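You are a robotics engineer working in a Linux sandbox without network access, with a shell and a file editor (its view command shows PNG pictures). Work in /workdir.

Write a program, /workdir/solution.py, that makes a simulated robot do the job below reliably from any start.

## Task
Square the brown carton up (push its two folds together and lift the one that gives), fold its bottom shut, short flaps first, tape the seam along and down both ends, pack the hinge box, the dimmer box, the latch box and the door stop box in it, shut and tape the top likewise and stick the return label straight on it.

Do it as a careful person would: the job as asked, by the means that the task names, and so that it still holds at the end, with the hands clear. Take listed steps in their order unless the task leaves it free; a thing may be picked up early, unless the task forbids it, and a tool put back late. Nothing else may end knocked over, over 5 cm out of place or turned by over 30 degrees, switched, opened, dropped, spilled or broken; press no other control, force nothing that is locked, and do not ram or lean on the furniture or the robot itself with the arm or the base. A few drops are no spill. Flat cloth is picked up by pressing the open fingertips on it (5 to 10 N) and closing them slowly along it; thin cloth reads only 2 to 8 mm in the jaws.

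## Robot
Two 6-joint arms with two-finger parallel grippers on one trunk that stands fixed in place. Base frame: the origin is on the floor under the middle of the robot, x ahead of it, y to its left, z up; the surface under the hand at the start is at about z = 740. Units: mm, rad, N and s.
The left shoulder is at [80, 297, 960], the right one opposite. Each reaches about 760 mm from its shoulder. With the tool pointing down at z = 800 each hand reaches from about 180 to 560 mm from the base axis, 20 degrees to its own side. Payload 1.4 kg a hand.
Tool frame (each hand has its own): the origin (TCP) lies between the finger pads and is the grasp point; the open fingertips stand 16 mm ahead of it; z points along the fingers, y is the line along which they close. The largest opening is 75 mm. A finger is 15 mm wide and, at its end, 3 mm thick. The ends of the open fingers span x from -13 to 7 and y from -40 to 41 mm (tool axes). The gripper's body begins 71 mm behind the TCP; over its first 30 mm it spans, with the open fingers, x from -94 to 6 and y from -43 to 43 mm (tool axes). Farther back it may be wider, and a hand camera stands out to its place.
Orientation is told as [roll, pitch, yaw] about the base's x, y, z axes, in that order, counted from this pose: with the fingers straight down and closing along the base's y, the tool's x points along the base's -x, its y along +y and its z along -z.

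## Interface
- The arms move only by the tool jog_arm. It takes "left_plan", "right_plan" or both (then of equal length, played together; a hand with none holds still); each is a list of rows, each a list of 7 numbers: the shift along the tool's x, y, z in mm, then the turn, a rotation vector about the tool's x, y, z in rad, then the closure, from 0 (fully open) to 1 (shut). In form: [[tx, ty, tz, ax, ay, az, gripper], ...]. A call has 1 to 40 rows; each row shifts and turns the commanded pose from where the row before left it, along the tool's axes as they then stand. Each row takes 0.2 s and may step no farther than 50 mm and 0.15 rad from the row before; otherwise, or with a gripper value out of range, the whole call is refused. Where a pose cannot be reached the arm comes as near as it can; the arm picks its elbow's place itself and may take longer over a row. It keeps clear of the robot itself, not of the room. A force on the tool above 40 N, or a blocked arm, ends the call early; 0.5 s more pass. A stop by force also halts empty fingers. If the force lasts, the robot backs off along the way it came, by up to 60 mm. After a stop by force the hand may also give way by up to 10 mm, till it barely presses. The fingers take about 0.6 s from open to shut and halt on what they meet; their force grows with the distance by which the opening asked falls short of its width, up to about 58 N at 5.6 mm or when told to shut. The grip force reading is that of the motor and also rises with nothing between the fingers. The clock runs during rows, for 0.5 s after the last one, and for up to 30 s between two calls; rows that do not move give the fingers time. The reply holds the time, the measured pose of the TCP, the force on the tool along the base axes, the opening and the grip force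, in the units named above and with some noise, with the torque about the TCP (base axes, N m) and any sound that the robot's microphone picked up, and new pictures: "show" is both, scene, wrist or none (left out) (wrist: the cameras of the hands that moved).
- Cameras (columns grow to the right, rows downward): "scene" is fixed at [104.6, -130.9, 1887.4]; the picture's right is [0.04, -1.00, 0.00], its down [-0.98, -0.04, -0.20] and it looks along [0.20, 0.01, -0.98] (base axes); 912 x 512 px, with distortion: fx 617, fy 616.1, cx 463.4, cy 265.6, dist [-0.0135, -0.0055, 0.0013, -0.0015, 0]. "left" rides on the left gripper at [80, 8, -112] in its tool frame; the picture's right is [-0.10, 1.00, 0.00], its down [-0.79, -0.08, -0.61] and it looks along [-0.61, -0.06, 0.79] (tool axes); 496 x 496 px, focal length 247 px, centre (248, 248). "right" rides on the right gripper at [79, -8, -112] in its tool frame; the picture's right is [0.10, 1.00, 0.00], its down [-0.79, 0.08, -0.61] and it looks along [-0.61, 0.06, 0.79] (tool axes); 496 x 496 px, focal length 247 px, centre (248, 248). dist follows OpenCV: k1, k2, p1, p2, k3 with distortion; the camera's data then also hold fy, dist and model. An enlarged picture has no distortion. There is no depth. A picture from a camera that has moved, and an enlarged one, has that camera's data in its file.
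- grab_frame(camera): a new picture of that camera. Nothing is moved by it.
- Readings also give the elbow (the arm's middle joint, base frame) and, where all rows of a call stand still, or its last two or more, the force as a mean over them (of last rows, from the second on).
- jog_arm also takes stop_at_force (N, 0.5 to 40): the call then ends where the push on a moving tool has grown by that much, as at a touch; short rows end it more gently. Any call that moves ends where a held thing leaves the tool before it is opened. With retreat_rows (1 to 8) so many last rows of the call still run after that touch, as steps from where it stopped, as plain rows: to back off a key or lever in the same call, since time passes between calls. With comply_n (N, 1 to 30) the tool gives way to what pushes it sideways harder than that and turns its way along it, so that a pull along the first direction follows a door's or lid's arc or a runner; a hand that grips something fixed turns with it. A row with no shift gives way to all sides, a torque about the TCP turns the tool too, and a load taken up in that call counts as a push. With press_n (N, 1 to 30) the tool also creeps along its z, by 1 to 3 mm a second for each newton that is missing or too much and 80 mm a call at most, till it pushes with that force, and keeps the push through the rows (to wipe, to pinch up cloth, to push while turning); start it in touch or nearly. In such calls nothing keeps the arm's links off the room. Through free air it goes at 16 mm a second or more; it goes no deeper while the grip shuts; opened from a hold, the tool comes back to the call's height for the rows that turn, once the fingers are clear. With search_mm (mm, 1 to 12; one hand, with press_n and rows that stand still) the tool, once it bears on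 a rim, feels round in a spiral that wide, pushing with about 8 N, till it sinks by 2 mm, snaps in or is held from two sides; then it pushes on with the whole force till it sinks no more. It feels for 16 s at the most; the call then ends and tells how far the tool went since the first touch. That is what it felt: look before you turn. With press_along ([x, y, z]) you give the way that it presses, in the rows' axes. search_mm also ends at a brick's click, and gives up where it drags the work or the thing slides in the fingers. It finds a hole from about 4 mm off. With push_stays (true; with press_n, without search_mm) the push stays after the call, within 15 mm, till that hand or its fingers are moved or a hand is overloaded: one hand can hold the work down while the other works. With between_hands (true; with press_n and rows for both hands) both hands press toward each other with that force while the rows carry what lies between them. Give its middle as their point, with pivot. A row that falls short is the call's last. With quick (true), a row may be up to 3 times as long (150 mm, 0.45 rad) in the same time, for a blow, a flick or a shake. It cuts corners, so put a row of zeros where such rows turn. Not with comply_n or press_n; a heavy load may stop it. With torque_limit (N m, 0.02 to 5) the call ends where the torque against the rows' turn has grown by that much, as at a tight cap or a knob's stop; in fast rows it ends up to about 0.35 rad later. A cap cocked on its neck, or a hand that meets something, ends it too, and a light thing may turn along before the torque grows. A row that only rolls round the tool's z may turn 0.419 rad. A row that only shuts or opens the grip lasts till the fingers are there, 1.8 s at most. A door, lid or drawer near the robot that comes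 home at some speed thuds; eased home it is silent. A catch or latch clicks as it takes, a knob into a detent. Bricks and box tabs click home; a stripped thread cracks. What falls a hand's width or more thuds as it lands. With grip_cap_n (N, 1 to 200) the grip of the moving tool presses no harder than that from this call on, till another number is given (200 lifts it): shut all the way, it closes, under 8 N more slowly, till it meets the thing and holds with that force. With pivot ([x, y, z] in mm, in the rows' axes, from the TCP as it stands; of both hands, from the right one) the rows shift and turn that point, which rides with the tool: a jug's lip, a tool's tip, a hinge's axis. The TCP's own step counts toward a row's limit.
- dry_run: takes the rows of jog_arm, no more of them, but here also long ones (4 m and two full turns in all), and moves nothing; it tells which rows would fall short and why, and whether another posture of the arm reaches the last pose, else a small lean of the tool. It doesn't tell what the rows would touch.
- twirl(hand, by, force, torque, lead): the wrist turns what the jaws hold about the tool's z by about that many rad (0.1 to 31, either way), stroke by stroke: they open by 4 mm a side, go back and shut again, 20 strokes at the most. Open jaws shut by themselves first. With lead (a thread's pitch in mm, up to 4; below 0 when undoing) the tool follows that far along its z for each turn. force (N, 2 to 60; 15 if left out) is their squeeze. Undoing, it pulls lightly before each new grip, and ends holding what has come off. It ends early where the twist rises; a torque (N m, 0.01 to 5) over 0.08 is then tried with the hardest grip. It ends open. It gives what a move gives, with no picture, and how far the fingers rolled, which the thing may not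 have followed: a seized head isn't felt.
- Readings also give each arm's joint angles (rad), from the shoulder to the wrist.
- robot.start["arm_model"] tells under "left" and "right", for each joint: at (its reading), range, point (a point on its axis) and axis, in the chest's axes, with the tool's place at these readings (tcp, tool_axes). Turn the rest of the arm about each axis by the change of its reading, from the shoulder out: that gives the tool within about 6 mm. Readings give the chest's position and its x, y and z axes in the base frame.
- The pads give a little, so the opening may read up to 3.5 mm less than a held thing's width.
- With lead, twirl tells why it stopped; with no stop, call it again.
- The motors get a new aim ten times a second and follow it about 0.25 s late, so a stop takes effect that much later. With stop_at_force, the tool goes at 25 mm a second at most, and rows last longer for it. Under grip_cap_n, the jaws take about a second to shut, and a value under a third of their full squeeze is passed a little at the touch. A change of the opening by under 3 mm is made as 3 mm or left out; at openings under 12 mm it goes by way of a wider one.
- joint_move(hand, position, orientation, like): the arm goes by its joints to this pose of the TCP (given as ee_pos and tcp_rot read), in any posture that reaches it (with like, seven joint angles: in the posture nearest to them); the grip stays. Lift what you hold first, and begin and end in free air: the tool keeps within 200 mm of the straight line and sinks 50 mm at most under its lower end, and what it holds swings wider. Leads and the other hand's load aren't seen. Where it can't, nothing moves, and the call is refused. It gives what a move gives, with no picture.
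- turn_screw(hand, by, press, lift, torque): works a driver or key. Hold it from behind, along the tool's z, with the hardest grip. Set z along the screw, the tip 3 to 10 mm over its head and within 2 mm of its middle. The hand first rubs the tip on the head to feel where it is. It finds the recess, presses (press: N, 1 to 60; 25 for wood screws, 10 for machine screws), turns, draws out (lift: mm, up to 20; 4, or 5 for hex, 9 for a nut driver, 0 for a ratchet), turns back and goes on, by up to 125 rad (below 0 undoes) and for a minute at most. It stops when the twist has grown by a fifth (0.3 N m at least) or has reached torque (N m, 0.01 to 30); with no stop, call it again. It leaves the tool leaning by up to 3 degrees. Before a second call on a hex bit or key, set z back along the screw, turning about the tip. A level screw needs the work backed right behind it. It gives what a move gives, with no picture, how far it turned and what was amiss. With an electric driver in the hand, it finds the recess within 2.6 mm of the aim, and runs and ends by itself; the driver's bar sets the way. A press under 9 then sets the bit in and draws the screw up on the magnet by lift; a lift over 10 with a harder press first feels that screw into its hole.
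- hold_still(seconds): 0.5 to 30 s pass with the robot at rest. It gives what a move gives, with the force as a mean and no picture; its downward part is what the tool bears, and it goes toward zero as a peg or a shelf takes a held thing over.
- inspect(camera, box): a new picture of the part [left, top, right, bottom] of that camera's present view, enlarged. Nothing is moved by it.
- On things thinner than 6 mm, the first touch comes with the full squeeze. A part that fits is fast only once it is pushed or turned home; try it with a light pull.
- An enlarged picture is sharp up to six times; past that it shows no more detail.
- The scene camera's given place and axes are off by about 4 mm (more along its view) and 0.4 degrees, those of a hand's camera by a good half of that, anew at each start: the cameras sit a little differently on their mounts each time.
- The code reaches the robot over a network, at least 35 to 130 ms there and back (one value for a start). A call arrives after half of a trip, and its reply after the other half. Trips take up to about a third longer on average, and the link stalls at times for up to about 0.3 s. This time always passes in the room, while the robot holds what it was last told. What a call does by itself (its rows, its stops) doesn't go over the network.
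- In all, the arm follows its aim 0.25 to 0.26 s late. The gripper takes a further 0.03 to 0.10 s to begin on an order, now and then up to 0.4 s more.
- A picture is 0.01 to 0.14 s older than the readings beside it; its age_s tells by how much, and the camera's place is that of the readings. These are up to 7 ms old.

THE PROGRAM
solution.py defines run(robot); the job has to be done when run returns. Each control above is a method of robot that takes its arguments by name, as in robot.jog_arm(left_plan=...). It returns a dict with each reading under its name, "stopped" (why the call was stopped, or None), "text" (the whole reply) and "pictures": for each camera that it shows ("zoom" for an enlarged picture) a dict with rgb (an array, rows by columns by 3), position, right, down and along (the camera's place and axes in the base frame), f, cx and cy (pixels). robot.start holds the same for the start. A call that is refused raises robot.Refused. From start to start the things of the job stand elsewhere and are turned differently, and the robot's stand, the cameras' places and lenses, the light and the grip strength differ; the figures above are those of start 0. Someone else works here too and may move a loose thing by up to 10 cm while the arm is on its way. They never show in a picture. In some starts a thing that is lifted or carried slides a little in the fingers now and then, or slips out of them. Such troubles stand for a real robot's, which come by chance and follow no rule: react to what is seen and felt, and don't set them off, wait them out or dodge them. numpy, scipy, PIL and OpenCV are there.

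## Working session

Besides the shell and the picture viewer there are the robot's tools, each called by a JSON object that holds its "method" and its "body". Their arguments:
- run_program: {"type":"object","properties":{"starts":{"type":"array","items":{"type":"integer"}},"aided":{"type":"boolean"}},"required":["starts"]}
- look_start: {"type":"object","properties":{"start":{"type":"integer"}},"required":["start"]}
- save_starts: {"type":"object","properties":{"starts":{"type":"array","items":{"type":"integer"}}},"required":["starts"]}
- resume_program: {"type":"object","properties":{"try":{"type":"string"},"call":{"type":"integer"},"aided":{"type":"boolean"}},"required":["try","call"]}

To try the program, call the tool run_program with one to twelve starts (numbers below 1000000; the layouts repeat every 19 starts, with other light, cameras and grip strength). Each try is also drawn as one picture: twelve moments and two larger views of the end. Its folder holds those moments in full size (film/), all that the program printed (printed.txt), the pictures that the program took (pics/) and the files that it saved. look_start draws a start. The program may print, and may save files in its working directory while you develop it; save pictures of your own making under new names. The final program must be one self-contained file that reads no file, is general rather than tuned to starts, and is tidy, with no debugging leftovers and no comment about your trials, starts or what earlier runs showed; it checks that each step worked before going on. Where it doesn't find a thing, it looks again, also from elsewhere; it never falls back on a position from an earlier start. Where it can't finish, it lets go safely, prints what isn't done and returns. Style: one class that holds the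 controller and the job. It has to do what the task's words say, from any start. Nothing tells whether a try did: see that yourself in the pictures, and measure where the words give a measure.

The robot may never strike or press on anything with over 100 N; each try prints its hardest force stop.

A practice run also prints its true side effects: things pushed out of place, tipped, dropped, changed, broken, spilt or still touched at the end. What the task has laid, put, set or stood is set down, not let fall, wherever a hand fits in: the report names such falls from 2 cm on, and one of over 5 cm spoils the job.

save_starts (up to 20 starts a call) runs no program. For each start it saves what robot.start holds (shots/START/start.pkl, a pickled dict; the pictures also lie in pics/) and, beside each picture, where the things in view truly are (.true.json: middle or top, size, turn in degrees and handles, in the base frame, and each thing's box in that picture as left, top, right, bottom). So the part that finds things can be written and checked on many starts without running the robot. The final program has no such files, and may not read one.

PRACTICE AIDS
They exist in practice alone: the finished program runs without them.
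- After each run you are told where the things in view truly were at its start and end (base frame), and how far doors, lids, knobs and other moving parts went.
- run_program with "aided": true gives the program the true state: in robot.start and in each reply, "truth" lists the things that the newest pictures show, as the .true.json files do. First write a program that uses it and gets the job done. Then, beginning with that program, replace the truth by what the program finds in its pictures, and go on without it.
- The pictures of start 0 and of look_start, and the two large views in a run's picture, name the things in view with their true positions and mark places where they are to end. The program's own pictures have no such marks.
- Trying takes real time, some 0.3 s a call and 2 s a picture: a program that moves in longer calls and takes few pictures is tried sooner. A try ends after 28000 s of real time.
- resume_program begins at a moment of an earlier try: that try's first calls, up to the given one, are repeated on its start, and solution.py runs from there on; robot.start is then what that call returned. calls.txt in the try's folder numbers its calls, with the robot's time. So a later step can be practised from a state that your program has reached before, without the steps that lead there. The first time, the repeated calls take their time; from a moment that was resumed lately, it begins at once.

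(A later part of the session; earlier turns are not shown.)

```bash
cd /workdir && wc -l src/* && cat src/20_calibration*
```

```text
   185 src/00_geometry.py
   196 src/05_space.py
   175 src/07_vision.py
   208 src/10_motion.py
   160 src/12_planning.py
   147 src/20_calibration.py
   175 src/22_seeing.py
   142 src/25_handling.py
    61 src/28_layout.py
   145 src/30_squaring.py
    79 src/40_turning.py
   202 src/45_folding.py
   198 src/50_taping.py
   119 src/60_packing.py
   113 src/70_label.py
    83 src/80_job.py
     4 src/90_run.py
  2392 total
    # ---- cameras and self-calibration

    def place_view(self, view):
        """Give a view the corrected place of its camera."""
        if view.name == "scene":
            view.pose = view.told @ self.lens_error["scene"]
        else:
            tool = self.corrected(view.name, view.told @ self.mount[view.name].inv())
            view.pose = tool @ self.mount[view.name] @ self.lens_error[view.name]
        view.balls = view.arm_depth = None
        return view

    def look(self, camera, box=None):
        if box is None:
            picture = self.call("grab_frame", camera=camera)["pictures"][camera]
        else:
            picture = self.call("inspect", camera=camera, box=[int(v) for v in box])["pictures"]["zoom"]
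        view = self.place_view(View(camera, picture))
        view.hands = {h: (self.read(h), self.width(h)) for h in HANDS}
        if camera != "scene":
            view.strain += norm(self.aim(camera).push[:3]) / 5
        return view

    @staticmethod
    def features(view):
        """SIFT features of a picture and of slanted copies of it, so that far-apart views match."""
        gray = cv2.cvtColor(view.rgb, cv2.COLOR_RGB2GRAY)
        mask = np.full(gray.shape, 255, np.uint8)
        if view.name != "scene":
            outline = [(240, 200), (258, 200), (330, 315), (405, 340), (405, 420), (355, 496), (140, 496), (90, 420),
                       (90, 340), (168, 315)]
            cv2.fillPoly(mask, [np.int32(outline * view.size / 496)], 0)
        sift = cv2.SIFT_create(nfeatures=900 if view.name != "scene" else 2000, contrastThreshold=0.015)
        places, marks = [np.zeros((0, 2))], [np.zeros((0, 128), np.float32)]
        for squeeze, angle in ((1, 0), (1.8, 0), (1.8, 45), (1.8, 90), (1.8, 135)):
            M = 1.3 * np.diag([1 / squeeze, 1]) @ rz(angle)[:2, :2]
            corners = vec([(0, 0), (1, 0), (0, 1), (1, 1)]) * view.size @ M.T
            warp, size = np.c_[M, -corners.min(0)], tuple(int(v) for v in np.ptp(corners, axis=0))
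            keys, marked = sift.detectAndCompute(cv2.warpAffine(gray, warp, size, flags=cv2.INTER_CUBIC),
                                                 cv2.erode(cv2.warpAffine(mask, warp, size), np.ones((9, 9))))
            if keys:
                places.append((vec([k.pt for k in keys]) - 0.25 - warp[:, 2]) @ np.linalg.inv(M).T + 0.5)
                marks.append(np.sqrt(marked / marked.sum(1, keepdims=True)))
        return np.vstack(places), np.vstack(marks)

    def match_views(self, views):
        """Pairs of rays that meet in one point: both views' numbers and both rays."""
        found = [self.features(v) for v in views]
        pairs = []
        for i, (places_i, marks_i) in enumerate(found):
            for j, (places_j, marks_j) in enumerate(found[:i]):
                if views[i].name == views[j].name == "scene" or min(len(places_i), len(places_j)) < 20:
                    continue
                likeness = marks_i @ marks_j.T
                best = likeness.argmax(1)
                top = likeness[np.arange(len(best)), best]
                keep = np.flatnonzero((top > 0.88) & (top >= likeness.max(0)[best]))
                elsewhere = np.abs(places_j[None] - places_j[best[keep]][:, None]).max(2) > 5
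                second = np.where(elsewhere, likeness[keep], 0).max(1)
                keep = keep[1 - top[keep] < 0.56 * (1 - second)]
                if len(keep) >= 8:
                    pairs.append(np.c_[np.tile([i, j], (len(keep), 1)), views[i].rays(places_i[keep]),
                                       views[j].rays(places_j[best[keep]])])
        if not pairs:
            raise Failed("the cameras see nothing in common")
        pairs = np.vstack(pairs)
        return pairs[:, 0].astype(int), pairs[:, 1].astype(int), pairs[:, 2:5], pairs[:, 5:8]

    def calibrate(self, views):
        """Find the joint offsets and camera mounts with which the rays of matched features meet."""
        first, second, rays_a, rays_b = self.match_views(views)
        n = len(views)
        lens = np.r_[[0.005] * 3, [2.0] * 3]
        arm = np.r_[np.radians([1.5, 0.6, 0.6, 2.5, 2.5, 3.0]), lens]
        play = np.r_[[0.0015] * 3, [0.5] * 3]
        spread = np.r_[arm, arm, [0.007] * 3, [4.0] * 3,
                       np.ravel([play * (0.02 if v.name == "scene" else 1) for v in views])]

        def cameras(x):
            for k, hand in enumerate(HANDS):
                self.offset[hand] = x[12 * k:12 * k + 6].copy()
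            for name, k in (("left", 6), ("right", 18), ("scene", 24)):
                self.lens_error[name] = Pose(x[k + 3:k + 6], rot(x[k:k + 3]))
            return [self.place_view(v).pose for v in views]

        x = np.zeros(len(spread))
        for scale in [0.06] * 3 + [0.025] * 3 + [0.01] * 4 + [0.004] * 4 + [0.002] * 6:
            chain = np.c_[np.zeros((6 * n, 30)), np.eye(6 * n)]
            moved = [cameras(x + np.eye(len(x))[k] * spread * 0.01) for k in range(30)]
            poses = cameras(x)
            for k in range(30):
                chain[:, k] = np.ravel([np.r_[log(b.R @ a.R.T), b.p - a.p] for a, b in zip(poses, moved[k])]) / (0.01 * spread[k])
            own = x[30:].reshape(n, 6)
            R = vec([rot(d[:3]) @ pose.R for d, pose in zip(own, poses)])
            P = vec([pose.p for pose in poses]) + own[:, 3:]
            a, b = np.einsum("nij,nj->ni", R[first], rays_a), np.einsum("nij,nj->ni", R[second], rays_b)
            length = norm(P[second] - P[first])[:, None]
            t = (P[second] - P[first]) / length
            normal = np.cross(a, b)
            miss = (normal * t).sum(1)
            lever = np.hypot(norm(np.cross(b, t)), norm(np.cross(t, a))) + 1e-6
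            weight = (lever > 0.2) / (1 + (miss / lever / scale) ** 2) / (lever * scale * 2)
            slide = (normal - t * miss[:, None]) / length
            values = np.c_[np.cross(a, np.cross(b, t)), -slide, np.cross(b, np.cross(t, a)), slide] * weight[:, None]
            columns = np.c_[6 * first[:, None] + np.arange(6), 6 * second[:, None] + np.arange(6)]
            J = sparse.csr_matrix((values.ravel(), (np.repeat(np.arange(len(miss)), 12), columns.ravel())),
                                  shape=(len(miss), 6 * n))
            x -= np.linalg.solve(chain.T @ (J.T @ J).toarray() @ chain + np.diag(spread ** -2.0),
                                 chain.T @ (J.T @ (miss * weight)) + x / spread ** 2)
        cameras(x)
        self.goal = {h: self.corrected(h, self.sent[h]) for h in HANDS}
        self.place_view(self.scene)
        good = np.abs(miss / lever) < 0.003
        self.note("calibrated", good.sum(), 100 * good.mean(), *np.degrees([*self.offset.values()]))
        self.need(good.sum() > 500 and good.mean() > 0.3, "the cameras could not be calibrated")

    @staticmethod
    def lookouts(hand):
        postures = [((230, 430, 1030), (0, -25, 0)), ((400, 400, 940), (-55, -35, 10)), ((330, 170, 1060), (25, -35, -20)),
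                    ((400, 150, 910), (65, -5, 0)), ((210, 190, 960), (-25, -25, 25)), ((340, 330, 1010), (15, -10, -30)),
                    ((250, 500, 990), (-20, -10, 0))]
        side = SIDE[hand]
        return [Pose((x, side * y, z), rz(side * yaw) @ rx(side * roll) @ ry(pitch) @ DOWN) for (x, y, z), (yaw, pitch, roll) in postures]

    def survey(self):
        """Look over the table from several postures with both hands, and calibrate on those pictures."""
        views = []
        self.move(**{h: Pose(np.maximum(self.aim(h).p, (-999, -999, 980)), self.aim(h).R) for h in HANDS}, grip=1.0)
        for left, right in zip(*map(self.lookouts, HANDS)):
            self.move(left, right, joints=True, speed=220, spin=40, rest=2)
            views += [self.look(h) for h in HANDS]
        views.append(self.look("scene"))
        self.calibrate(views)
        return views

    def survey_aside(self, views, turn):
        """On a table that is turned the work reaches round to one side. Look there too, and calibrate anew."""
        hand = "left" if turn > 0 else "right"
        swing = Pose(BASE[hand], rz(1.6 * turn)) @ Pose(-BASE[hand])
        for pose in self.lookouts(hand)[::-1]:
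            if self.rate(hand, [swing @ pose], self.blocks(), 0) > 3 and distance(self.balls(hand, swing @ pose), self.things["leaflet"]) > 25:
                self.travel(hand, swing @ pose)
                self.jaws(hand, 0, rest=1)
                views.append(self.look(hand))
        views.append(self.look("scene"))
        self.calibrate(views)
```

```bash
cd /workdir && cat src/22_seeing* && cat src/80_job* && cat /tmp/a.py && cat dev/lib.py
```

```text
    # ---- seeing

    def views_of(self, point, radius, cameras=("scene", "left", "right")):
        """Enlarged pictures round a point, from those cameras that have it in view."""
        views = []
        for camera in cameras:
            whole = self.scene if camera == "scene" else self.lens[camera]
            if camera != "scene":
                whole.pose = self.at(camera) @ self.mount[camera]
            middle = whole.project(point)
            if whole.inside(middle, -40):
                half = radius * whole.f[0] / max(radius, (point - whole.pose.p) @ whole.pose.R[:, 2])
                box = np.r_[np.maximum(middle - half, 0), np.minimum(middle + half, whole.size)]
                views.append(self.look(camera, box if (box[2:] - box[:2]).max() < 0.85 * whole.size[0] else None))
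        return views

    def screened(self, views, *without):
        """The views, knowing what the arms and the known things hide in them."""
        for view in views:
            if view.balls is None:
                arms = {h: arm_balls(h, inverse(h, read)[0] + self.offset[h], width) for h, (read, width) in view.hands.items()}
                view.balls = np.vstack([*arms.values(), *[chain(arms[h][-1], (70, 300 * SIDE[h], 940, 55), 4) for h in HANDS]])
            view.grey = self.grey.get(view.name)
        return [view.screen(self.blocks("table", *without)) for view in views]

    def learn_grey(self, views):
        """The colour of the table in each camera."""
        table = table_grid(np.arange(260, 620, 12), np.arange(-460, 500, 12))
        for name in ("scene",) + HANDS:
            found = np.vstack([v.sample(v.sees(table)[0], v.rgb)[v.sees(table)[1]] for v in self.screened(views) if v.name == name])
            self.grey[name] = np.median(found[np.ptp(found, axis=1) < 0.3 * found.max(1)], 0)

    @staticmethod
    def hints(views, colour, height, across, near, within):
        """Places where the cameras agree on a patch of a colour, at some height and of some size."""
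        steps = np.arange(-within, within + 1, 8)
        grid = table_grid(near[0] + steps[abs(steps) < 560], near[1] + steps) + height * UP
        like, count = 0.0, 0.7
        for view in views:
            pixels, seen = view.sees(grid)
            like, count = like + seen * view.sample(pixels, view.likeness(colour)), count + seen
        heat = cv2.GaussianBlur(like / count, (0, 0), across / 28) - 0.7 * cv2.GaussianBlur(like / count, (0, 0), across / 10)
        peaks = heat == cv2.dilate(heat, np.ones((across // 8 | 1,) * 2))
        return grid[peaks][np.argsort(-heat[peaks])[:4], :2]

    def search(self, name, views, near=(400, 0), within=760, enough=0.28, slack=0.01):
        """Fit a thing to the views, where it was (within 0) or farther round, with some slack in height.
        It is noted if they bear out enough of it."""
        views, found = self.screened(views, name), []

        def spot(x):
            return spot_at(*x[:3]) + (2 * Carton.BOARD * self.in_carton(x[:3]) + x[3]) * UP

        for shape in SHAPES[name] if within else [self.shape[name]]:
            if within:
                seeds = [(*place, yaw, 0) for place in self.hints(views, *shape.patch, near, within) for yaw in shape.yaws]
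            else:
                seeds = [(*near[:2], self.spots[name].yaw(), 0)]
            found.append((*fit(views, lambda x: shape.parts(spot(x)), seeds, (40, 40, 30, slack), max(30, shape.patch[2] / 3)), shape))
            if found[-1][1] > 0.5:
                break
        x, score, shape = max(found, key=lambda f: f[1])
        self.note("search", name, within, x, score * 100)
        if name in BOXES and name in self.spots:
            x[2] = self.spots[name].yaw() + wrap(x[2] - self.spots[name].yaw(), 180)
        if score > (0.55 if name in self.spots and self.in_carton(self.spots[name].p) and not self.in_carton(x[:3]) else enough):
            self.put(name, spot(x), shape)
            return True
        return False

    def put(self, name, spot, shape=None):
        self.spots[name], self.shape[name] = spot, shape or self.shape[name]
        if name == "carton":
            self.carton = Carton(spot, None, 2)
        else:
            self.things[name] = self.shape[name].blocks(spot)

    def look_round(self, point, radius):
        """Pictures of a place from several sides, taken with the hands that are free."""
        views, free = [], [h for h in HANDS if self.held[h] is None and not self.aim(h).push.any()]
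        for turn in (25, 0):
            for hand in free:
                self.watch(hand, point, turn)
            views += self.views_of(point, radius)
        return views

    def find(self, name):
        """Look for a thing where it was last seen, then round about, then from elsewhere. Tells how far it has moved."""
        was, radius = self.spots[name], 80 + self.shape[name].patch[2]
        farthest, views = (was.p, 160) if name == "label" else (), self.views_of(was.p, radius)
        self.need(self.search(name, views, was.p, 0, 0.36) or name == "gun" and self.search(name, views, was.p, 0, 0.3, 8)
                  or self.search(name, self.views_of(was.p, radius + 120), was.p, 160)
                  or self.search(name, self.look_round(was.p, 600), *farthest), "the %s is not to be seen" % name)
        return self.spots[name].off(was, radius / 3)

    def find_all(self, views):
        def look_again(name, place):
            views.extend(self.look_round(place, 600))
            return self.search(name, views, place, 340) or self.search(name, views)

        self.learn_grey(views)
        if self.search("leaflet", views) and abs(self.spots["leaflet"].yaw()) > 22:
            self.survey_aside(views, self.spots["leaflet"].yaw())
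        for name in SHAPES:
            places = [self.spots.get("leaflet", spot_at(720, 0, 0))(-270, y, 0) for y in (-330, 330, 0)]
            self.need(self.search(name, views) or any(look_again(name, place) for place in places), "the %s is not to be seen" % name)
        self.find_table(views)

    def bare(self, views, grid):
        """The views' votes on whether the table lies bare at the points of a grid."""
        votes = np.zeros(grid.shape[:2])
        for view in self.screened(views):
            pixels, seen = view.sees(grid)
            shade = np.log((view.sample(pixels, cv2.blur(view.rgb, (3, 3))) + 1.0) / view.grey)
            votes += seen * np.where((np.ptp(shade, axis=2) < 0.15) & (abs(shade.mean(2)) < 0.5), 1, -1.5)
        return votes

    def find_table(self, views):
        """The table's outline, as far as things stand on it or it is seen bare close beside them. The leaflet tells how
        it is turned. An end of the table that lies ahead of the robot is taken to have a wall behind it."""
        frame = self.spots["leaflet"]
        corners = frame.inv()(np.vstack([b.corners() for b in self.blocks("table", "trunk")]))
        low, high = corners.min(0), corners.max(0)
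        grid = table_grid(np.arange(low[0] + 40, high[0], 10), np.arange(low[1] - 300, high[1] + 300, 10)) - TABLE * UP
        known = np.vstack([corners, grid[cv2.erode(self.bare(views, frame(grid)), np.ones((5, 5))) > 0]])
        self.table = cv2.convexHull(np.float32(frame(known[(known[:, 1] > low[1] - 95) & (known[:, 1] < high[1] + 95)])[:, :2]))
        if abs(frame.yaw()) > 22:
            ahead = -np.sign(frame.yaw())
            self.things["wall"] = [Block(frame @ Pose((0, ahead * (max(ahead * known[:, 1]) + 85), 400)), (1400, 100, 800))]

    def find_carton(self, views=None):
        """Measure where the carton is, how square, and which of the guesses holds. Tells how far it has moved."""
        def measure(guess, ring):
            here = vec(*guess.spot.p[:2], guess.spot.yaw(), guess.square)
            loose = 15 if guess.square > 10 and max(*guess.upper, *guess.lower) < 70 else 0.2
            shifts = 60 * np.arange(-ring, ring + 1)
            seeds = [here + change for change in product(shifts, shifts, (0, -30, 30) if ring == 2 else (0,), (0,))]
            x, score = fit(views, lambda x: guess.moved(spot_at(*x[:3]), x[3]).blocks(), seeds, (40, 40, 20, loose))
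            self.note("carton", ring, x, score * 100)
            return guess.moved(spot_at(*x[:3]), max(x[3], 2)), score - 0.04 * (guess is not was) - 0.08 * (ring == 1)

        was, found = self.carton, []
        for ring, enough in enumerate((0.6, 0.42, 0.4)):
            views = self.screened(self.look_round(was.pose.p, 380) if ring == 2 else views or self.views_of(was.pose.p, 260), "carton")
            found += [measure(guess, ring) for guess in [was] + self.guesses]
            carton, score = max(found, key=lambda f: f[1])
            if score > enough:
                self.put_carton(carton)
                self.guesses = []
                return carton.spot.off(was.spot, 100)
        raise Failed("the carton is not to be seen")

    def see_carton(self):
        """The carton as it is seen with both hands out of the way."""
        if self.seen_at != self.last["time"]:
            for hand in HANDS:
                self.watch(hand, self.carton.pose.p)
            self.find_carton()
            self.seen_at = self.last["time"]
        return self.carton

    def find_held(self, hand):
        """Measure how a thing sits in the hand."""
        name, tool, hold = self.carried[hand], self.at(hand), self.hold[hand]
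        views = self.screened(self.views_of((tool @ hold.inv())(0, 0, 25), 50 + self.shape[name].patch[2]))

        def held(x):
            return hold @ Pose(x[:3], rot(np.radians(x[3:])))

        x, score = fit(views, lambda x: self.shape[name].parts(tool @ held(x).inv()), [(0, 0, 0, 0, pitch, 0) for pitch in (0, -8, 8)],
                       (8, 1.5, 6, 1.5, 8, 1.5), 16)
        self.note("held", x, score * 100)
        self.need(score > 0.25 and self.still_holds(hand), "the %s is not seen in the hand" % name)
        self.carry(hand, name, held(x))

    # ---- the job

    def get_ready(self):
        self.find_all(self.survey())
        self.plan_spots()
        self.make_room()

    def make_room(self):
        """Move boxes out of the carton's way."""
        def in_the_way():
            return [name for name in self.loose() if distance(self.things[name][0].balls(), self.zone) < 12]

        self.repeat(lambda: self.shift_box(in_the_way()[0]), lambda: not in_the_way(), "making room", [self.packer], 10)

    def open_carton(self):
        self.repeat(self.slide_carton, lambda: self.see_carton().spot is self.flat_spot(), "sliding the carton round")
        self.repeat(lambda: self.break_open() if self.carton.square < 12 else self.bend_over(), lambda: self.see_carton().square > 68,
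                    "squaring the carton up", tries=6)

    def set_upright(self, spot, height):
        self.repeat(lambda: self.stand_up(spot, height), lambda: self.see_carton().height, "standing the carton up")

    def bottom_up(self):
        self.home, self.rest = self.spots["gun"], self.gun_rest()
        self.move_gun(self.rest)
        self.set_upright(Pose(self.fold_spot.p, self.carton.spot.R), Carton.ON_FLAPS)

    def close(self):
        self.repeat(self.seal, self.taped, "shutting and taping", tries=4)

    def turn_over(self):
        """Lay the carton over and stand it up again, far enough in for its swinging foot to come down on the table."""
        spot = self.turn_spot
        inward = np.clip(75 - self.on_table(spot(-Carton.HALF[0], 0, 0)), 10, min(60, 495 - spot.p[0]))
        self.repeat(lambda: self.topple(spot @ Pose((35, 0, 0))), lambda: not self.see_carton().height, "laying the carton over")
        self.set_upright(spot @ Pose((inward, 0, 0)), Carton.ON_BOTTOM)

    def centre_carton(self):
        spot = self.pack_spots[0]
        self.repeat(lambda: self.turn_carton(spot), lambda: self.carton.spot.off(spot, 100) < 42, "shifting the carton", [self.packer])

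    def pack(self):
        self.centre_carton()
        self.repeat(self.pack_next, lambda: not self.loose(), "packing", [self.packer], 20)
        self.centre_carton()

    def label(self):
        """Turn the carton so that the right hand can lay the label along the seam, and stick it on."""
        here, around = self.carton.spot, self.blocks("table", "trunk", "carton", *BOXES)
        spot, _ = self.best(self.spots_round(450, -25, 100, range(-45, 61, 15), range(-20, 81, 20)),
                            lambda spot, _: min(self.standing_room(here.toward(spot, t), around) for t in (0.3, 0.6, 1)), 16)
        self.repeat(lambda: self.swivel(spot), lambda: self.see_carton().spot.yaw() > 90, "turning the carton")
        self.repeat(self.stick_label, self.labelled, "sticking the label on", tries=3)

    def put_gun_back(self):
        self.move_gun(self.handy_spot(self.home, -12))
        self.watch("right", self.carton.pose.p)

    def stages(self):
        return [("finding the things", self.get_ready), ("squaring the carton up", self.open_carton), ("standing it bottom up", self.bottom_up),
                ("shutting and taping the bottom", self.close), ("turning it over", self.turn_over), ("packing the boxes", self.pack),
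                ("shutting and taping the top", self.close), ("putting the tape gun back", self.put_gun_back),
                ("sticking the label on", self.label)]

    def run(self):
        """Do the job. If a stage can't be done, let go, put the gun back and tell what is left."""
        stages = self.stages()
        for n, (_, stage) in enumerate(stages):
            try:
                stage()
            except Failed as trouble:
                print("Stopped: %s. Not done: %s." % (trouble, "; ".join(what for what, _ in stages[n:])))
                return self.leave_off()
        print("The carton is packed, taped and labelled.")

    def leave_off(self):
        try:
            self.back_off(*HANDS)
            if self.rest:
                self.put_gun_back()
        except Failed as trouble:
            print("While clearing up, %s." % trouble)
exec(open('/workdir/dev/lib.py').read())
for L in range(19):
    run=[f for f in sorted(glob.glob('/workdir/runs/*/ck_found.pk')) if int(f.split('start')[-1].split('/')[0])%19==L][-1].split('/')[-2]
    j=loadjob(run,'found'); V=getviews(j,run,0,j.ncall); o=[]
    for n in ['gun','label','carton',*BOXES]:
        S=SHAPES[n][0]; s0=j.spots[n]
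        x,sc=fit(j.screened(V,n),lambda x:S.parts(spot_at(*x[:3])+x[3]*UP),[(*s0.p[:2],s0.yaw(),0)],(40,40,30,20),16); o.append('%5.1f(%d)'%(x[3],sc*100))
    print(L,*o,flush=True)
import glob,sys,json
exec(''.join(open(f).read() for f in sorted(glob.glob('/workdir/src/[0-8]*.py')))+open('/workdir/dev/harness.py').read())
def loadview(run,n):
    v=View.__new__(View); v.__dict__.update(dec(pickle.load(open(f'/workdir/runs/{run}/v{n:03d}.pk','rb')))); v.rgb=cv2.imread(f'/workdir/runs/{run}/v{n:03d}.png')[...,::-1].copy(); return v
def loadtruth(run,n): return {t['name'].replace('brown carton ',''):t for t in pickle.load(open(f'/workdir/runs/{run}/t{n:03d}.pk','rb')) or []}
def viewlist(run): return sorted(int(f.split('/v')[-1][:-3]) for f in glob.glob(f'/workdir/runs/{run}/v[0-9]*.pk'))
def loadjob(run,ck):
    j=Job.__new__(Job); j.__dict__.update(dec(pickle.load(open(f'/workdir/runs/{run}/ck_{ck}.pk','rb')))); return j
def alltruth(s):
    T={}
    for c in ('scene','left','right'):
        for t in json.load(open(f'/workdir/shots/{s%19}/pics/000_{c}.true.json'))['things']: T[t['name'].replace('brown carton ','')]=t
    return T
def poly(im,v,Pts,col=(0,255,255),closed=True,k=1):
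    Pts=vec(Pts)
    if closed: Pts=np.vstack([Pts,Pts[:1]])
    for a,b in zip(Pts[:-1],Pts[1:]):
        Q=a+(b-a)*np.linspace(0,1,12)[:,None]; Q=Q[(Q-v.pose.p)@v.pose.R[:,2]>10]
        if len(Q)>1: cv2.polylines(im,[np.round((v.project(Q)*k-.5)*16).astype(np.int32)],False,col,1,cv2.LINE_AA,4)
def rect(v,o,ex,ey,xr,yr,sc,grid=None):
    X,Y=np.meshgrid(np.arange(xr[0],xr[1],1/sc),np.arange(yr[1],yr[0],-1/sc))
    im=v.sample(v.project(vec(o)+X[...,None]*vec(ex)+Y[...,None]*vec(ey)),v.rgb)
    if grid:
        g=im.copy()
        for x in range(int(np.ceil(xr[0]/grid)*grid),int(xr[1]),grid):
            u=int((x-xr[0])*sc); cv2.line(g,(u,0),(u,g.shape[0]),(0,255,255),1); cv2.putText(im,str(x),(u+2,12),0,.35,(255,255,0),1)
        for y in range(int(np.ceil(yr[0]/grid)*grid),int(yr[1]),grid):
            w=int((yr[1]-y)*sc); cv2.line(g,(0,w),(g.shape[1],w),(0,255,255),1); cv2.putText(im,str(y),(2,w-2),0,.35,(255,255,0),1)
        im=cv2.addWeighted(im,.75,g,.25,0)
    return im
def save(im,f='/tmp/m.png'): Image.fromarray(im).save(f)
def tile(ims,cols,w=None):
    if w: ims=[cv2.resize(i,(w,int(i.shape[0]*w/i.shape[1])),interpolation=cv2.INTER_AREA) for i in ims]
    h=max(i.shape[0] for i in ims);w=max(i.shape[1] for i in ims)
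    ims=[np.pad(i,((0,h-i.shape[0]),(0,w-i.shape[1]),(0,0))) for i in ims]; ims+=[ims[0]*0]*(-len(ims)%cols)
    save(np.vstack([np.hstack(ims[i:i+cols]) for i in range(0,len(ims),cols)]))
exec(open('/workdir/dev/x_common.py').read())
def draw(im,v,parts,col=(0,255,255),k=1):
    e=edge_points(parts); P_=np.einsum("nij,nj->ni", vec([b.pose.R for b in parts])[e[0]], e[1]) + vec([b.pose.p for b in parts])[e[0]]
    for u in v.project(P_[v.outline(parts,e,3)[0]]): cv2.circle(im,tuple(np.int32((u*k-.5)*16).tolist()),24,col,-1,cv2.LINE_AA,4)
def fixview(j,v):
    for k in 'balls grey grid arm_depth depth'.split(): setattr(v,k,None)
    v.maps={}
    if not hasattr(v,'strain'): v.strain=.5+(norm(j.goal[v.name].push[:3])/5 if v.name!='scene' else 0)
    if getattr(v,'hands',None) is None: v.hands={h:(forward(h,inverse(h,p)[0]-j.offset[h]*(v.call>24)),w) for h,(p,w) in v.arms.items()}
    return j.place_view(v)
def surveyed(run):
    j=loadjob(run,'cal'); j.things={}; j.carton=None; j.grey={}; j.held={h:None for h in HANDS}
    V=[loadview(run,n) for n in viewlist(run) if n<=j.ncall]
    for v in V:
        if not hasattr(v,'arms'):
            L=[l for l in open(f'/workdir/runs/{run}/log.txt') if 'left_ee_pos' in l and int(l.split()[0][1:])<=v.call]
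            if L:
                g=lambda k:json.loads(re.search(k+r': (\[[^]]*\])',L[-1])[1]); v.arms={h:(Pose(g(h+'_ee_pos'),Rotation.from_euler('xyz',g(h+'_tcp_rot')).as_matrix()@DOWN),0) for h in HANDS}
    V=[fixview(j,v) for v in V if hasattr(v,'arms')]; j.learn_grey(V); return j,V
def show(v,parts,reach=3,H=496):
    k=H/v.rgb.shape[0]; im=cv2.resize(v.rgb,None,fx=k,fy=k)
    e=edge_points(parts); P_=np.einsum("nij,nj->ni", vec([b.pose.R for b in parts])[e[0]], e[1]) + vec([b.pose.p for b in parts])[e[0]]
    i,out,end,clear,filled=v.outline(parts,e,reach)
    for u,c,f in zip(v.project(P_[i]),clear,filled): cv2.circle(im,tuple(np.int32((u*k-.5)*16).tolist()),32,(0,255,0) if c>.5 else (0,120,255) if f>.5 else (255,0,0),-1,cv2.LINE_AA,4)
    return im
def getviews(j,run,a,b): return [fixview(j,loadview(run,n)) for n in viewlist(run) if a<=n<=b]
def why(j,hand,way,opening,*without):
    for p in way:
        b=j.balls(hand,p,opening); G={n:distance(b,j.blocks(*[m for m in ['table','trunk','carton',*j.things] if m!=n])) for n in ['table','trunk','carton',*j.things] if n not in without}
        n=min(G,key=G.get); print(I(p.p),'room %.0f'%j.room(hand,p),I(np.degrees(inverse(hand,p)[0])),n,'%.0f'%G[n])
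def found(L):
    run=[f for f in sorted(glob.glob('/workdir/runs/*/ck_found.pk')) if int(f.split('start')[-1].split('/')[0])%19==int(L)][-1].split('/')[-2]
    j=loadjob(run,'found'); j.note=lambda *a:0; j.plan_spots(); return j
def mcjob(L,ck):
    j=Job.__new__(Job); j.__dict__.update(dec(pickle.load(open(f'/tmp/mc/{L}/ck_{ck}.pk','rb')))); j.note=lambda *a:0; return j
def recal(run):
    class R: start=pickle.load(open('/workdir/shots/%d/start.pkl'%(int(run.split('start')[1])%19),'rb'))
    j=Job(R); j.note=lambda *a:setattr(j,'noted',a); N=viewlist(run); V=[loadview(run,n) for n in N]
    for h in HANDS:
        v=next(v for v in V if v.name==h); j.mount[h]=v.hands[h][0].inv()@v.told
    print(j.calibrate(V[:15])); V=[fixview(j,v) for v in V]; return j,V
```

```bash
cd /workdir && cat src/00_geometry.py src/10_motion.py
```

```text
import re
from contextlib import suppress
from itertools import product

import cv2
import numpy as np
from scipy import sparse
from scipy.optimize import least_squares
from scipy.spatial.distance import cdist
from scipy.spatial.transform import Rotation

HANDS = ("left", "right")
SIDE = {"left": 1, "right": -1}
OTHER = {"left": "right", "right": "left"}
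DOWN = np.diag([-1.0, 1.0, -1.0])
UP = np.array([0.0, 0.0, 1.0])
LIMITS = np.array([[-2.58309, 3.01942], [-1.53589, 2.05949], [0.03491, 3.05433],
                   [-1.53589, 1.53589], [0.03491, 3.10669], [-2.05949, 2.05949]])
STIFFNESS = np.array([80.0, 80.0, 80.0, 10.5, 10.5, 10.0])  # N m / rad
TABLE = 740.0
FORK = 40.0  # the right hand's opening astride the carton's fold
BASE = {hand: np.array([60.0, 300.0 * side, TABLE]) for hand, side in SIDE.items()}  # where an arm's first axis meets the table's plane


def vec(*v):
    return np.array(v[0] if len(v) == 1 else v, float)


def unit(v):
    v = np.asarray(v, float)
    return v / np.linalg.norm(v, axis=-1, keepdims=True)


def norm(v):
    return np.linalg.norm(v, axis=-1)


def rot(v):
    """Rotation matrix of a rotation vector."""
    return cv2.Rodrigues(np.asarray(v, float))[0]


def log(R):
    return Rotation.from_matrix(R).as_rotvec()


def rx(deg):
    return rot([np.radians(deg), 0, 0])


def ry(deg):
    return rot([0, np.radians(deg), 0])


def rz(deg):
    return rot([0, 0, np.radians(deg)])


def sin(deg):
    return np.sin(np.radians(deg))


def cos(deg):
    return np.cos(np.radians(deg))


def heading(v):
    return np.degrees(np.arctan2(v[1], v[0]))


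def wrap(deg, period=360.0):
    return (deg + period / 2) % period - period / 2


def ramp(value, low, high):
    return np.clip((value - low) / (high - low), 0, 1)


def axes(z, x=None, y=None):
    """Tool axes with z as given and x (or y) as near as can be to the one given."""
    z = unit(z)
    if x is None:
        x = np.cross(y, z)
    x = unit(vec(x) - z * np.dot(x, z))
    return np.column_stack([x, np.cross(z, x), z])


def pointing(bearing, dip, roll=0.0):
    """Tool axes with the fingers toward a bearing, dipped below the level and rolled (0: camera underneath)."""
    return rz(bearing) @ ry(dip - 90) @ DOWN @ rz(roll)


class Pose:
    """A rigid placement: origin p and axes R. As a hand's goal it may hold a push (force, and torque about p)."""

    def __init__(self, p=(0, 0, 0), R=np.eye(3), push=np.zeros(6)):
        self.p, self.R, self.push = vec(p), vec(R), push

    def __call__(self, *points):
        return vec(*points) @ self.R.T + self.p

    def __matmul__(self, other):
        return Pose(self(other.p), self.R @ other.R)

    def __add__(self, shift):
        return Pose(self.p + vec(shift), self.R, self.push)

    def __sub__(self, shift):
        return self + -vec(shift)

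    def inv(self):
        return Pose(-self.R.T @ self.p, self.R.T)

    def ahead(self, mm):
        return Pose(self(0, 0, mm), self.R)

    def pushing(self, force, point=None):
        lever = np.zeros(3) if point is None else (vec(point) - self.p) / 1000
        return Pose(self.p, self.R, self.push + np.r_[force, np.cross(lever, force)])

    def toward(self, other, t):
        return Pose(self.p + t * (other.p - self.p), self.R @ rot(t * log(self.R.T @ other.R)),
                    self.push + t * (other.push - self.push))

    def yaw(self):
        return heading(self.R[:, 0])

    def off(self, other, length):
        """How far a thing of some half length lies from another placement."""
        return max(norm(self(x, 0, 0) - other(x, 0, 0)) for x in (-length, length))


def tip_at(point, R):
    """The tool's pose with its fingertips at a point."""
    return Pose(point, R).ahead(-16)


def forward(hand, q):
    """The tool's pose at these joint angles."""
    s = SIDE[hand]
    fore = q[1] + q[2] - np.pi / 2
    pitch = fore + q[3]
    r = 20 + 264 * np.sin(q[1]) + 245 * np.cos(fore) + 60 * np.sin(fore) + 74 * np.cos(pitch)
    z = 264 * np.cos(q[1]) - 245 * np.sin(fore) + 60 * np.cos(fore) - 74 * np.sin(pitch)
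    base = rot([0, 0, -s * q[0]])
    R = base @ rot([0, pitch - np.pi / 2, 0]) @ rot([s * (q[4] - np.pi / 2), 0, 0]) @ DOWN @ rot([0, 0, -s * q[5]])
    return Pose(vec(60, 300 * s, 960) + base @ vec(r, 0, z) + R @ vec(44, 0, 166.25), R)


def inverse(hand, pose):
    """Joint angles for a tool pose, and the least room to a limit in degrees (below 0: out of reach)."""
    s = SIDE[hand]
    d = pose(-44, 0, -166.25) - vec(60, 300 * s, 960)
    azimuth = np.arctan2(d[1], d[0])
    local = rot([0, 0, -azimuth]) @ pose.R
    pitch = np.arctan2(-local[2, 2], local[0, 2])
    pitch += 2 * np.pi * (pitch < -2.0)
    lean = np.arcsin(np.clip(local[1, 2], -1, 1))
    u, v = np.hypot(d[0], d[1]) - 20 - 74 * np.cos(pitch), d[2] + 74 * np.sin(pitch)
    upper, fore, span = 264.0, np.hypot(245, 60), np.hypot(u, v)
    bend = np.arccos(np.clip((span ** 2 - upper ** 2 - fore ** 2) / (2 * upper * fore), -1, 1))
    shoulder = np.arctan2(u, v) - np.arctan2(fore * np.sin(bend), upper + fore * np.cos(bend))
    elbow = bend + np.arctan2(60, 245)
    rest = (rot([0, pitch - np.pi / 2, 0]) @ rot([lean, 0, 0]) @ DOWN).T @ local
    q = vec(-s * azimuth, shoulder, elbow, pitch - shoulder - elbow + np.pi / 2, np.pi / 2 + s * lean,
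            -s * np.arctan2(rest[1, 0], rest[0, 0]))
    room = np.degrees(np.minimum(q - LIMITS[:, 0], LIMITS[:, 1] - q)).min()
    return q, min(room, upper + fore - span)


def jacobian(hand, q):
    """Tool speed (m) and spin for each joint's speed."""
    a = forward(hand, q)
    columns = []
    for step in np.eye(6) * 1e-5:
        b = forward(hand, q + step)
        spin = b.R @ a.R.T
        columns.append(np.r_[(b.p - a.p) / 1000, spin[2, 1], spin[0, 2], spin[1, 0]] / 1e-5)
    return np.column_stack(columns)


class Failed(Exception):
    """A step of the job could not be done."""


class Job:
    """The controller of the two arms and the packing job."""

    def __init__(self, robot):
        self.robot = robot
        self.last = robot.start
        self.offset = {h: np.zeros(6) for h in HANDS}
        self.lens_error = {c: Pose() for c in HANDS + ("scene",)}
        self.scene = View("scene", robot.start["pictures"]["scene"])
        self.lens = {h: View(h, robot.start["pictures"][h]) for h in HANDS}
        self.mount = {h: self.read(h).inv() @ self.lens[h].told for h in HANDS}
        self.sent = {h: self.read(h) for h in HANDS}
        self.goal = dict(self.sent)
        self.load = {h: None for h in HANDS}
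        self.grip = {h: 0.0 for h in HANDS}
        self.held = {h: None for h in HANDS}
        self.carried = {h: None for h in HANDS}
        self.hold, self.adrift = {}, set()
        self.extra = {h: np.zeros(3) for h in HANDS}
        self.point = {h: vec(0, 0, 16) for h in HANDS}
        self.things, self.spots, self.shape, self.grey = {}, {}, {}, {}
        self.carton, self.guesses, self.seen_at = None, [], None
        self.home = self.rest = None

    def call(self, control, **arguments):
        try:
            return getattr(self.robot, control)(**arguments)
        except self.robot.Refused as refusal:
            raise Failed("the robot refused a call (%s)" % refusal)

    # ---- poses: "read" is what the motors tell, all others are corrected by the joint offsets

    def read(self, hand):
        return Pose(self.last[hand + "_ee_pos"], Rotation.from_euler("xyz", self.last[hand + "_tcp_rot"]).as_matrix() @ DOWN)

    def corrected(self, hand, pose):
        return forward(hand, inverse(hand, pose)[0] + self.offset[hand])

    def at(self, hand):
        return self.corrected(hand, self.read(hand))

    def aim(self, hand):
        return self.goal[hand]

    def give(self, hand, pose):
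        """How far the soft joints yield to the pose's push and to the weight in the hand."""
        push = pose.push
        if self.load[hand] is not None:
            weight, middle = self.load[hand]
            push = pose.pushing((0, 0, weight), pose(middle)).push
        return jacobian(hand, inverse(hand, pose)[0]).T @ push / STIFFNESS if push.any() else np.zeros(6)

    def spring(self, hand, point):
        """The arm's stiffness (N/mm, a matrix) at a point that rides with the tool."""
        pose = self.aim(hand).ahead(0)
        J = vec([pose.pushing(f, point).push for f in np.eye(3)]) @ jacobian(hand, inverse(hand, pose)[0])
        return np.linalg.inv(1000 * (J / STIFFNESS) @ J.T + 0.3 * np.eye(3))

    def room(self, hand, pose):
        """Least distance to a joint limit (degrees) or to the end of the reach (mm)."""
        q, room = inverse(hand, pose)
        q = q - self.offset[hand]
        return min(room + 3 * (room > 3), np.degrees(np.minimum(q - LIMITS[:, 0], LIMITS[:, 1] - q)).min())

    def force(self, hand):
        return vec(self.last[hand + "_force"])

    def width(self, hand):
        return float(self.last[hand + "_grip_width"])

    # ---- motion

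    def command(self, hand, pose):
        """What the motors must be told for the hand to come to a pose."""
        q = inverse(hand, pose)[0] - self.offset[hand] + self.give(hand, pose)
        return forward(hand, np.clip(q, LIMITS[:, 0] + 0.005, LIMITS[:, 1] - 0.005))

    def regain(self, hand):
        """After a stop, the pose that the rows count from is only roughly known. A move by the joints sets it anew."""
        goal = self.at(hand)
        pose = self.command(hand, goal)
        with suppress(Failed):
            self.last = self.call("joint_move", hand=hand, position=pose.p.tolist(), like=list(self.last[hand + "_joint angles"]),
                                  orientation=Rotation.from_matrix(pose.R @ DOWN).as_euler("xyz").tolist())
            self.sent[hand], self.goal[hand] = pose, goal
            self.adrift.discard(hand)

    def row(self, hand, pose, closure):
        """The row that leads from the pose last sent to this one."""
        self.goal[hand], self.grip[hand] = pose, closure
        step = self.sent[hand].inv() @ self.command(hand, pose)
        shift, turn = step.p, log(step.R)
        scale = 1 / max(1.0, norm(shift) / 49.5, norm(turn) / 0.149)
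        self.sent[hand] = self.sent[hand] @ Pose(shift * scale, rot(turn * scale))
        return [round(float(v), 6) for v in np.r_[shift * scale, turn * scale, closure]]

    def play(self, plans, **options):
        """Play lists of (pose, closure), one a row. Returns False if the motion was stopped or fell short."""
        count, first = max(len(plan) for plan in plans.values()), 0
        while first < count:
            rows, passed = {hand: [] for hand in plans}, {hand: [] for hand in plans}
            for (hand, plan), i in product(plans.items(), range(first, min(count, first + 40))):
                rows[hand].append(self.row(hand, *plan[min(i, len(plan) - 1)]))
                passed[hand].append((self.sent[hand], self.goal[hand]))
            before = {hand: self.read(hand) for hand in HANDS}
            self.last = self.call("jog_arm", **{hand + "_plan": rows[hand] for hand in plans}, **options)
            short = dict(re.findall(r"(left|right) hand out of reach[^:]*: row (\d+)", self.last["text"]))
            if not self.last["stopped"] and not short:
                first += 40
                continue
            stopped, self.adrift = self.last["stopped"] or "", set(HANDS)
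            pressing = {h: self.goal[h] for h in HANDS if h not in plans and self.goal[h].push.any()}
            for hand in HANDS:
                if stopped or hand in short:
                    self.sent[hand], self.goal[hand] = self.read(hand) if hand in plans else before[hand], self.at(hand)
                elif hand in plans:
                    self.sent[hand], self.goal[hand] = passed[hand][int(short[OTHER[hand]]) - 1]
            self.need(not stopped or "held thing left" in stopped, "a hand met too much resistance")
            if stopped and pressing:
                self.move(**pressing)
            slip = re.search(r"row (\d+).*held thing left", stopped)
            if not slip or any(self.held[hand] is not None for hand in plans):
                return False
            first += max(1, int(slip[1]))  # card that yields between the fingers is no lost load
        return True

    def move(self, left=None, right=None, speed=150.0, spin=35.0, grip=None, rest=0, joints=False, **options):
        """Move through poses on straight lines (or by the joints), at mm/s and degrees/s."""
        ways = {h: w if isinstance(w, list) else [w] for h, w in (("left", left), ("right", right)) if w is not None}
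        now = {h: self.aim(h) for h in ways}
        closure = {h: self.grip[h] if grip is None else grip.get(h, self.grip[h]) if isinstance(grip, dict) else grip for h in ways}
        plans = {h: [] for h in ways}
        for i in range(max(len(w) for w in ways.values())):
            goal = {h: w[min(i, len(w) - 1)] for h, w in ways.items()}
            seconds = 0.0
            for h in ways:
                probe = [self.between(h, now[h], goal[h], t, joints) for t in np.linspace(0, 1, 7 if joints else 2)]
                seconds = max(seconds, norm(goal[h].push[:3] - now[h].push[:3]) / 10)
                for a, b in zip(probe, probe[1:]):
                    part = max(norm(b.p - a.p) / speed, np.degrees(norm(log(a.R.T @ b.R))) / spin)
                    seconds = max(seconds, part * (len(probe) - 1))
            count = max(1, int(np.ceil(seconds / 0.2 - 0.05)))
            for h in ways:
                plans[h] += [(self.between(h, now[h], goal[h], k / count, joints), closure[h]) for k in range(1, count + 1)]
            now = goal
        return self.play({h: plan + plan[-1:] * rest for h, plan in plans.items()}, **options)

    @staticmethod
    def between(hand, a, b, t, joints):
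        if not joints:
            return a.toward(b, t)
        pose = forward(hand, (1 - t) * inverse(hand, a)[0] + t * inverse(hand, b)[0])
        return Pose(pose.p, pose.R, a.push + t * (b.push - a.push))

    def go(self, hand, way, **options):
        return self.move(**{hand: way}, **options)

    def jaws(self, hand, opening, rest=3, **options):
        """Set the opening in mm."""
        return self.go(hand, self.aim(hand), grip=float(np.clip(1 - opening / 75, 0, 1)), rest=rest, **options)

    def settle(self, within=0.8, tries=3, **goals):
        """Move to poses in free air, and take out what the joints' friction leaves over."""
        sent = dict(goals)
        self.move(**sent, speed=60, rest=1)
        for _ in range(tries):
            misses = {h: goals[h].p - self.at(h).p for h in goals}
            if max(norm(m) for m in misses.values()) < within:
                break
            sent = {h: sent[h] + 0.8 * np.clip(misses[h], -8, 8) for h in goals}
            self.move(**sent, speed=60, rest=1)
        return {h: sent[h].p - goals[h].p for h in goals}

    def firm(self, cap=7.0, free=None, **options):
        """One short move in contact. What it falls short by adds to the push of the next, which makes the arms stiff.
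        Along a hand's free direction the push stays as given."""
        goals = {h: options.pop(h) for h in HANDS if h in options}
        pushed = {h: g.pushing(self.extra[h], g(self.point[h])) for h, g in goals.items()}
        done = self.move(**pushed, **{"speed": 60, **options})
        for hand, goal in goals.items():
            point = goal(self.point[hand])
            keep = np.eye(3) - (np.outer(free[hand], free[hand]) if free and hand in free else 0)
            more = keep @ self.spring(hand, point) @ keep @ (point - self.at(hand)(self.point[hand]))
            extra = self.extra[hand] + 0.6 * more
            self.extra[hand] = extra * min(1.0, cap / (norm(extra) + 1e-6))
        return done

    def resting(self, hand):
        """The hand's goal, shifted sideways to where its fingertips have come to rest."""
        aim = self.aim(hand).ahead(0)
        return aim + (self.at(hand)(0, 0, 16) - aim(0, 0, 16)) * (1, 1, 0)

    def ease(self, *hands):
        for hand in hands or HANDS:
            self.extra[hand] = np.zeros(3)

    @staticmethod
    def need(condition, trouble):
        if not condition:
            raise Failed(trouble)

    def miss(self, hand):
        """From where the hand's working point should be to where it is."""
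        return self.at(hand)(self.point[hand]) - self.aim(hand)(self.point[hand])

    def on_track(self, *hands, within=18.0):
        for hand in hands:
            self.need(norm(self.miss(hand)) < within, "the %s hand was held back" % hand)
```

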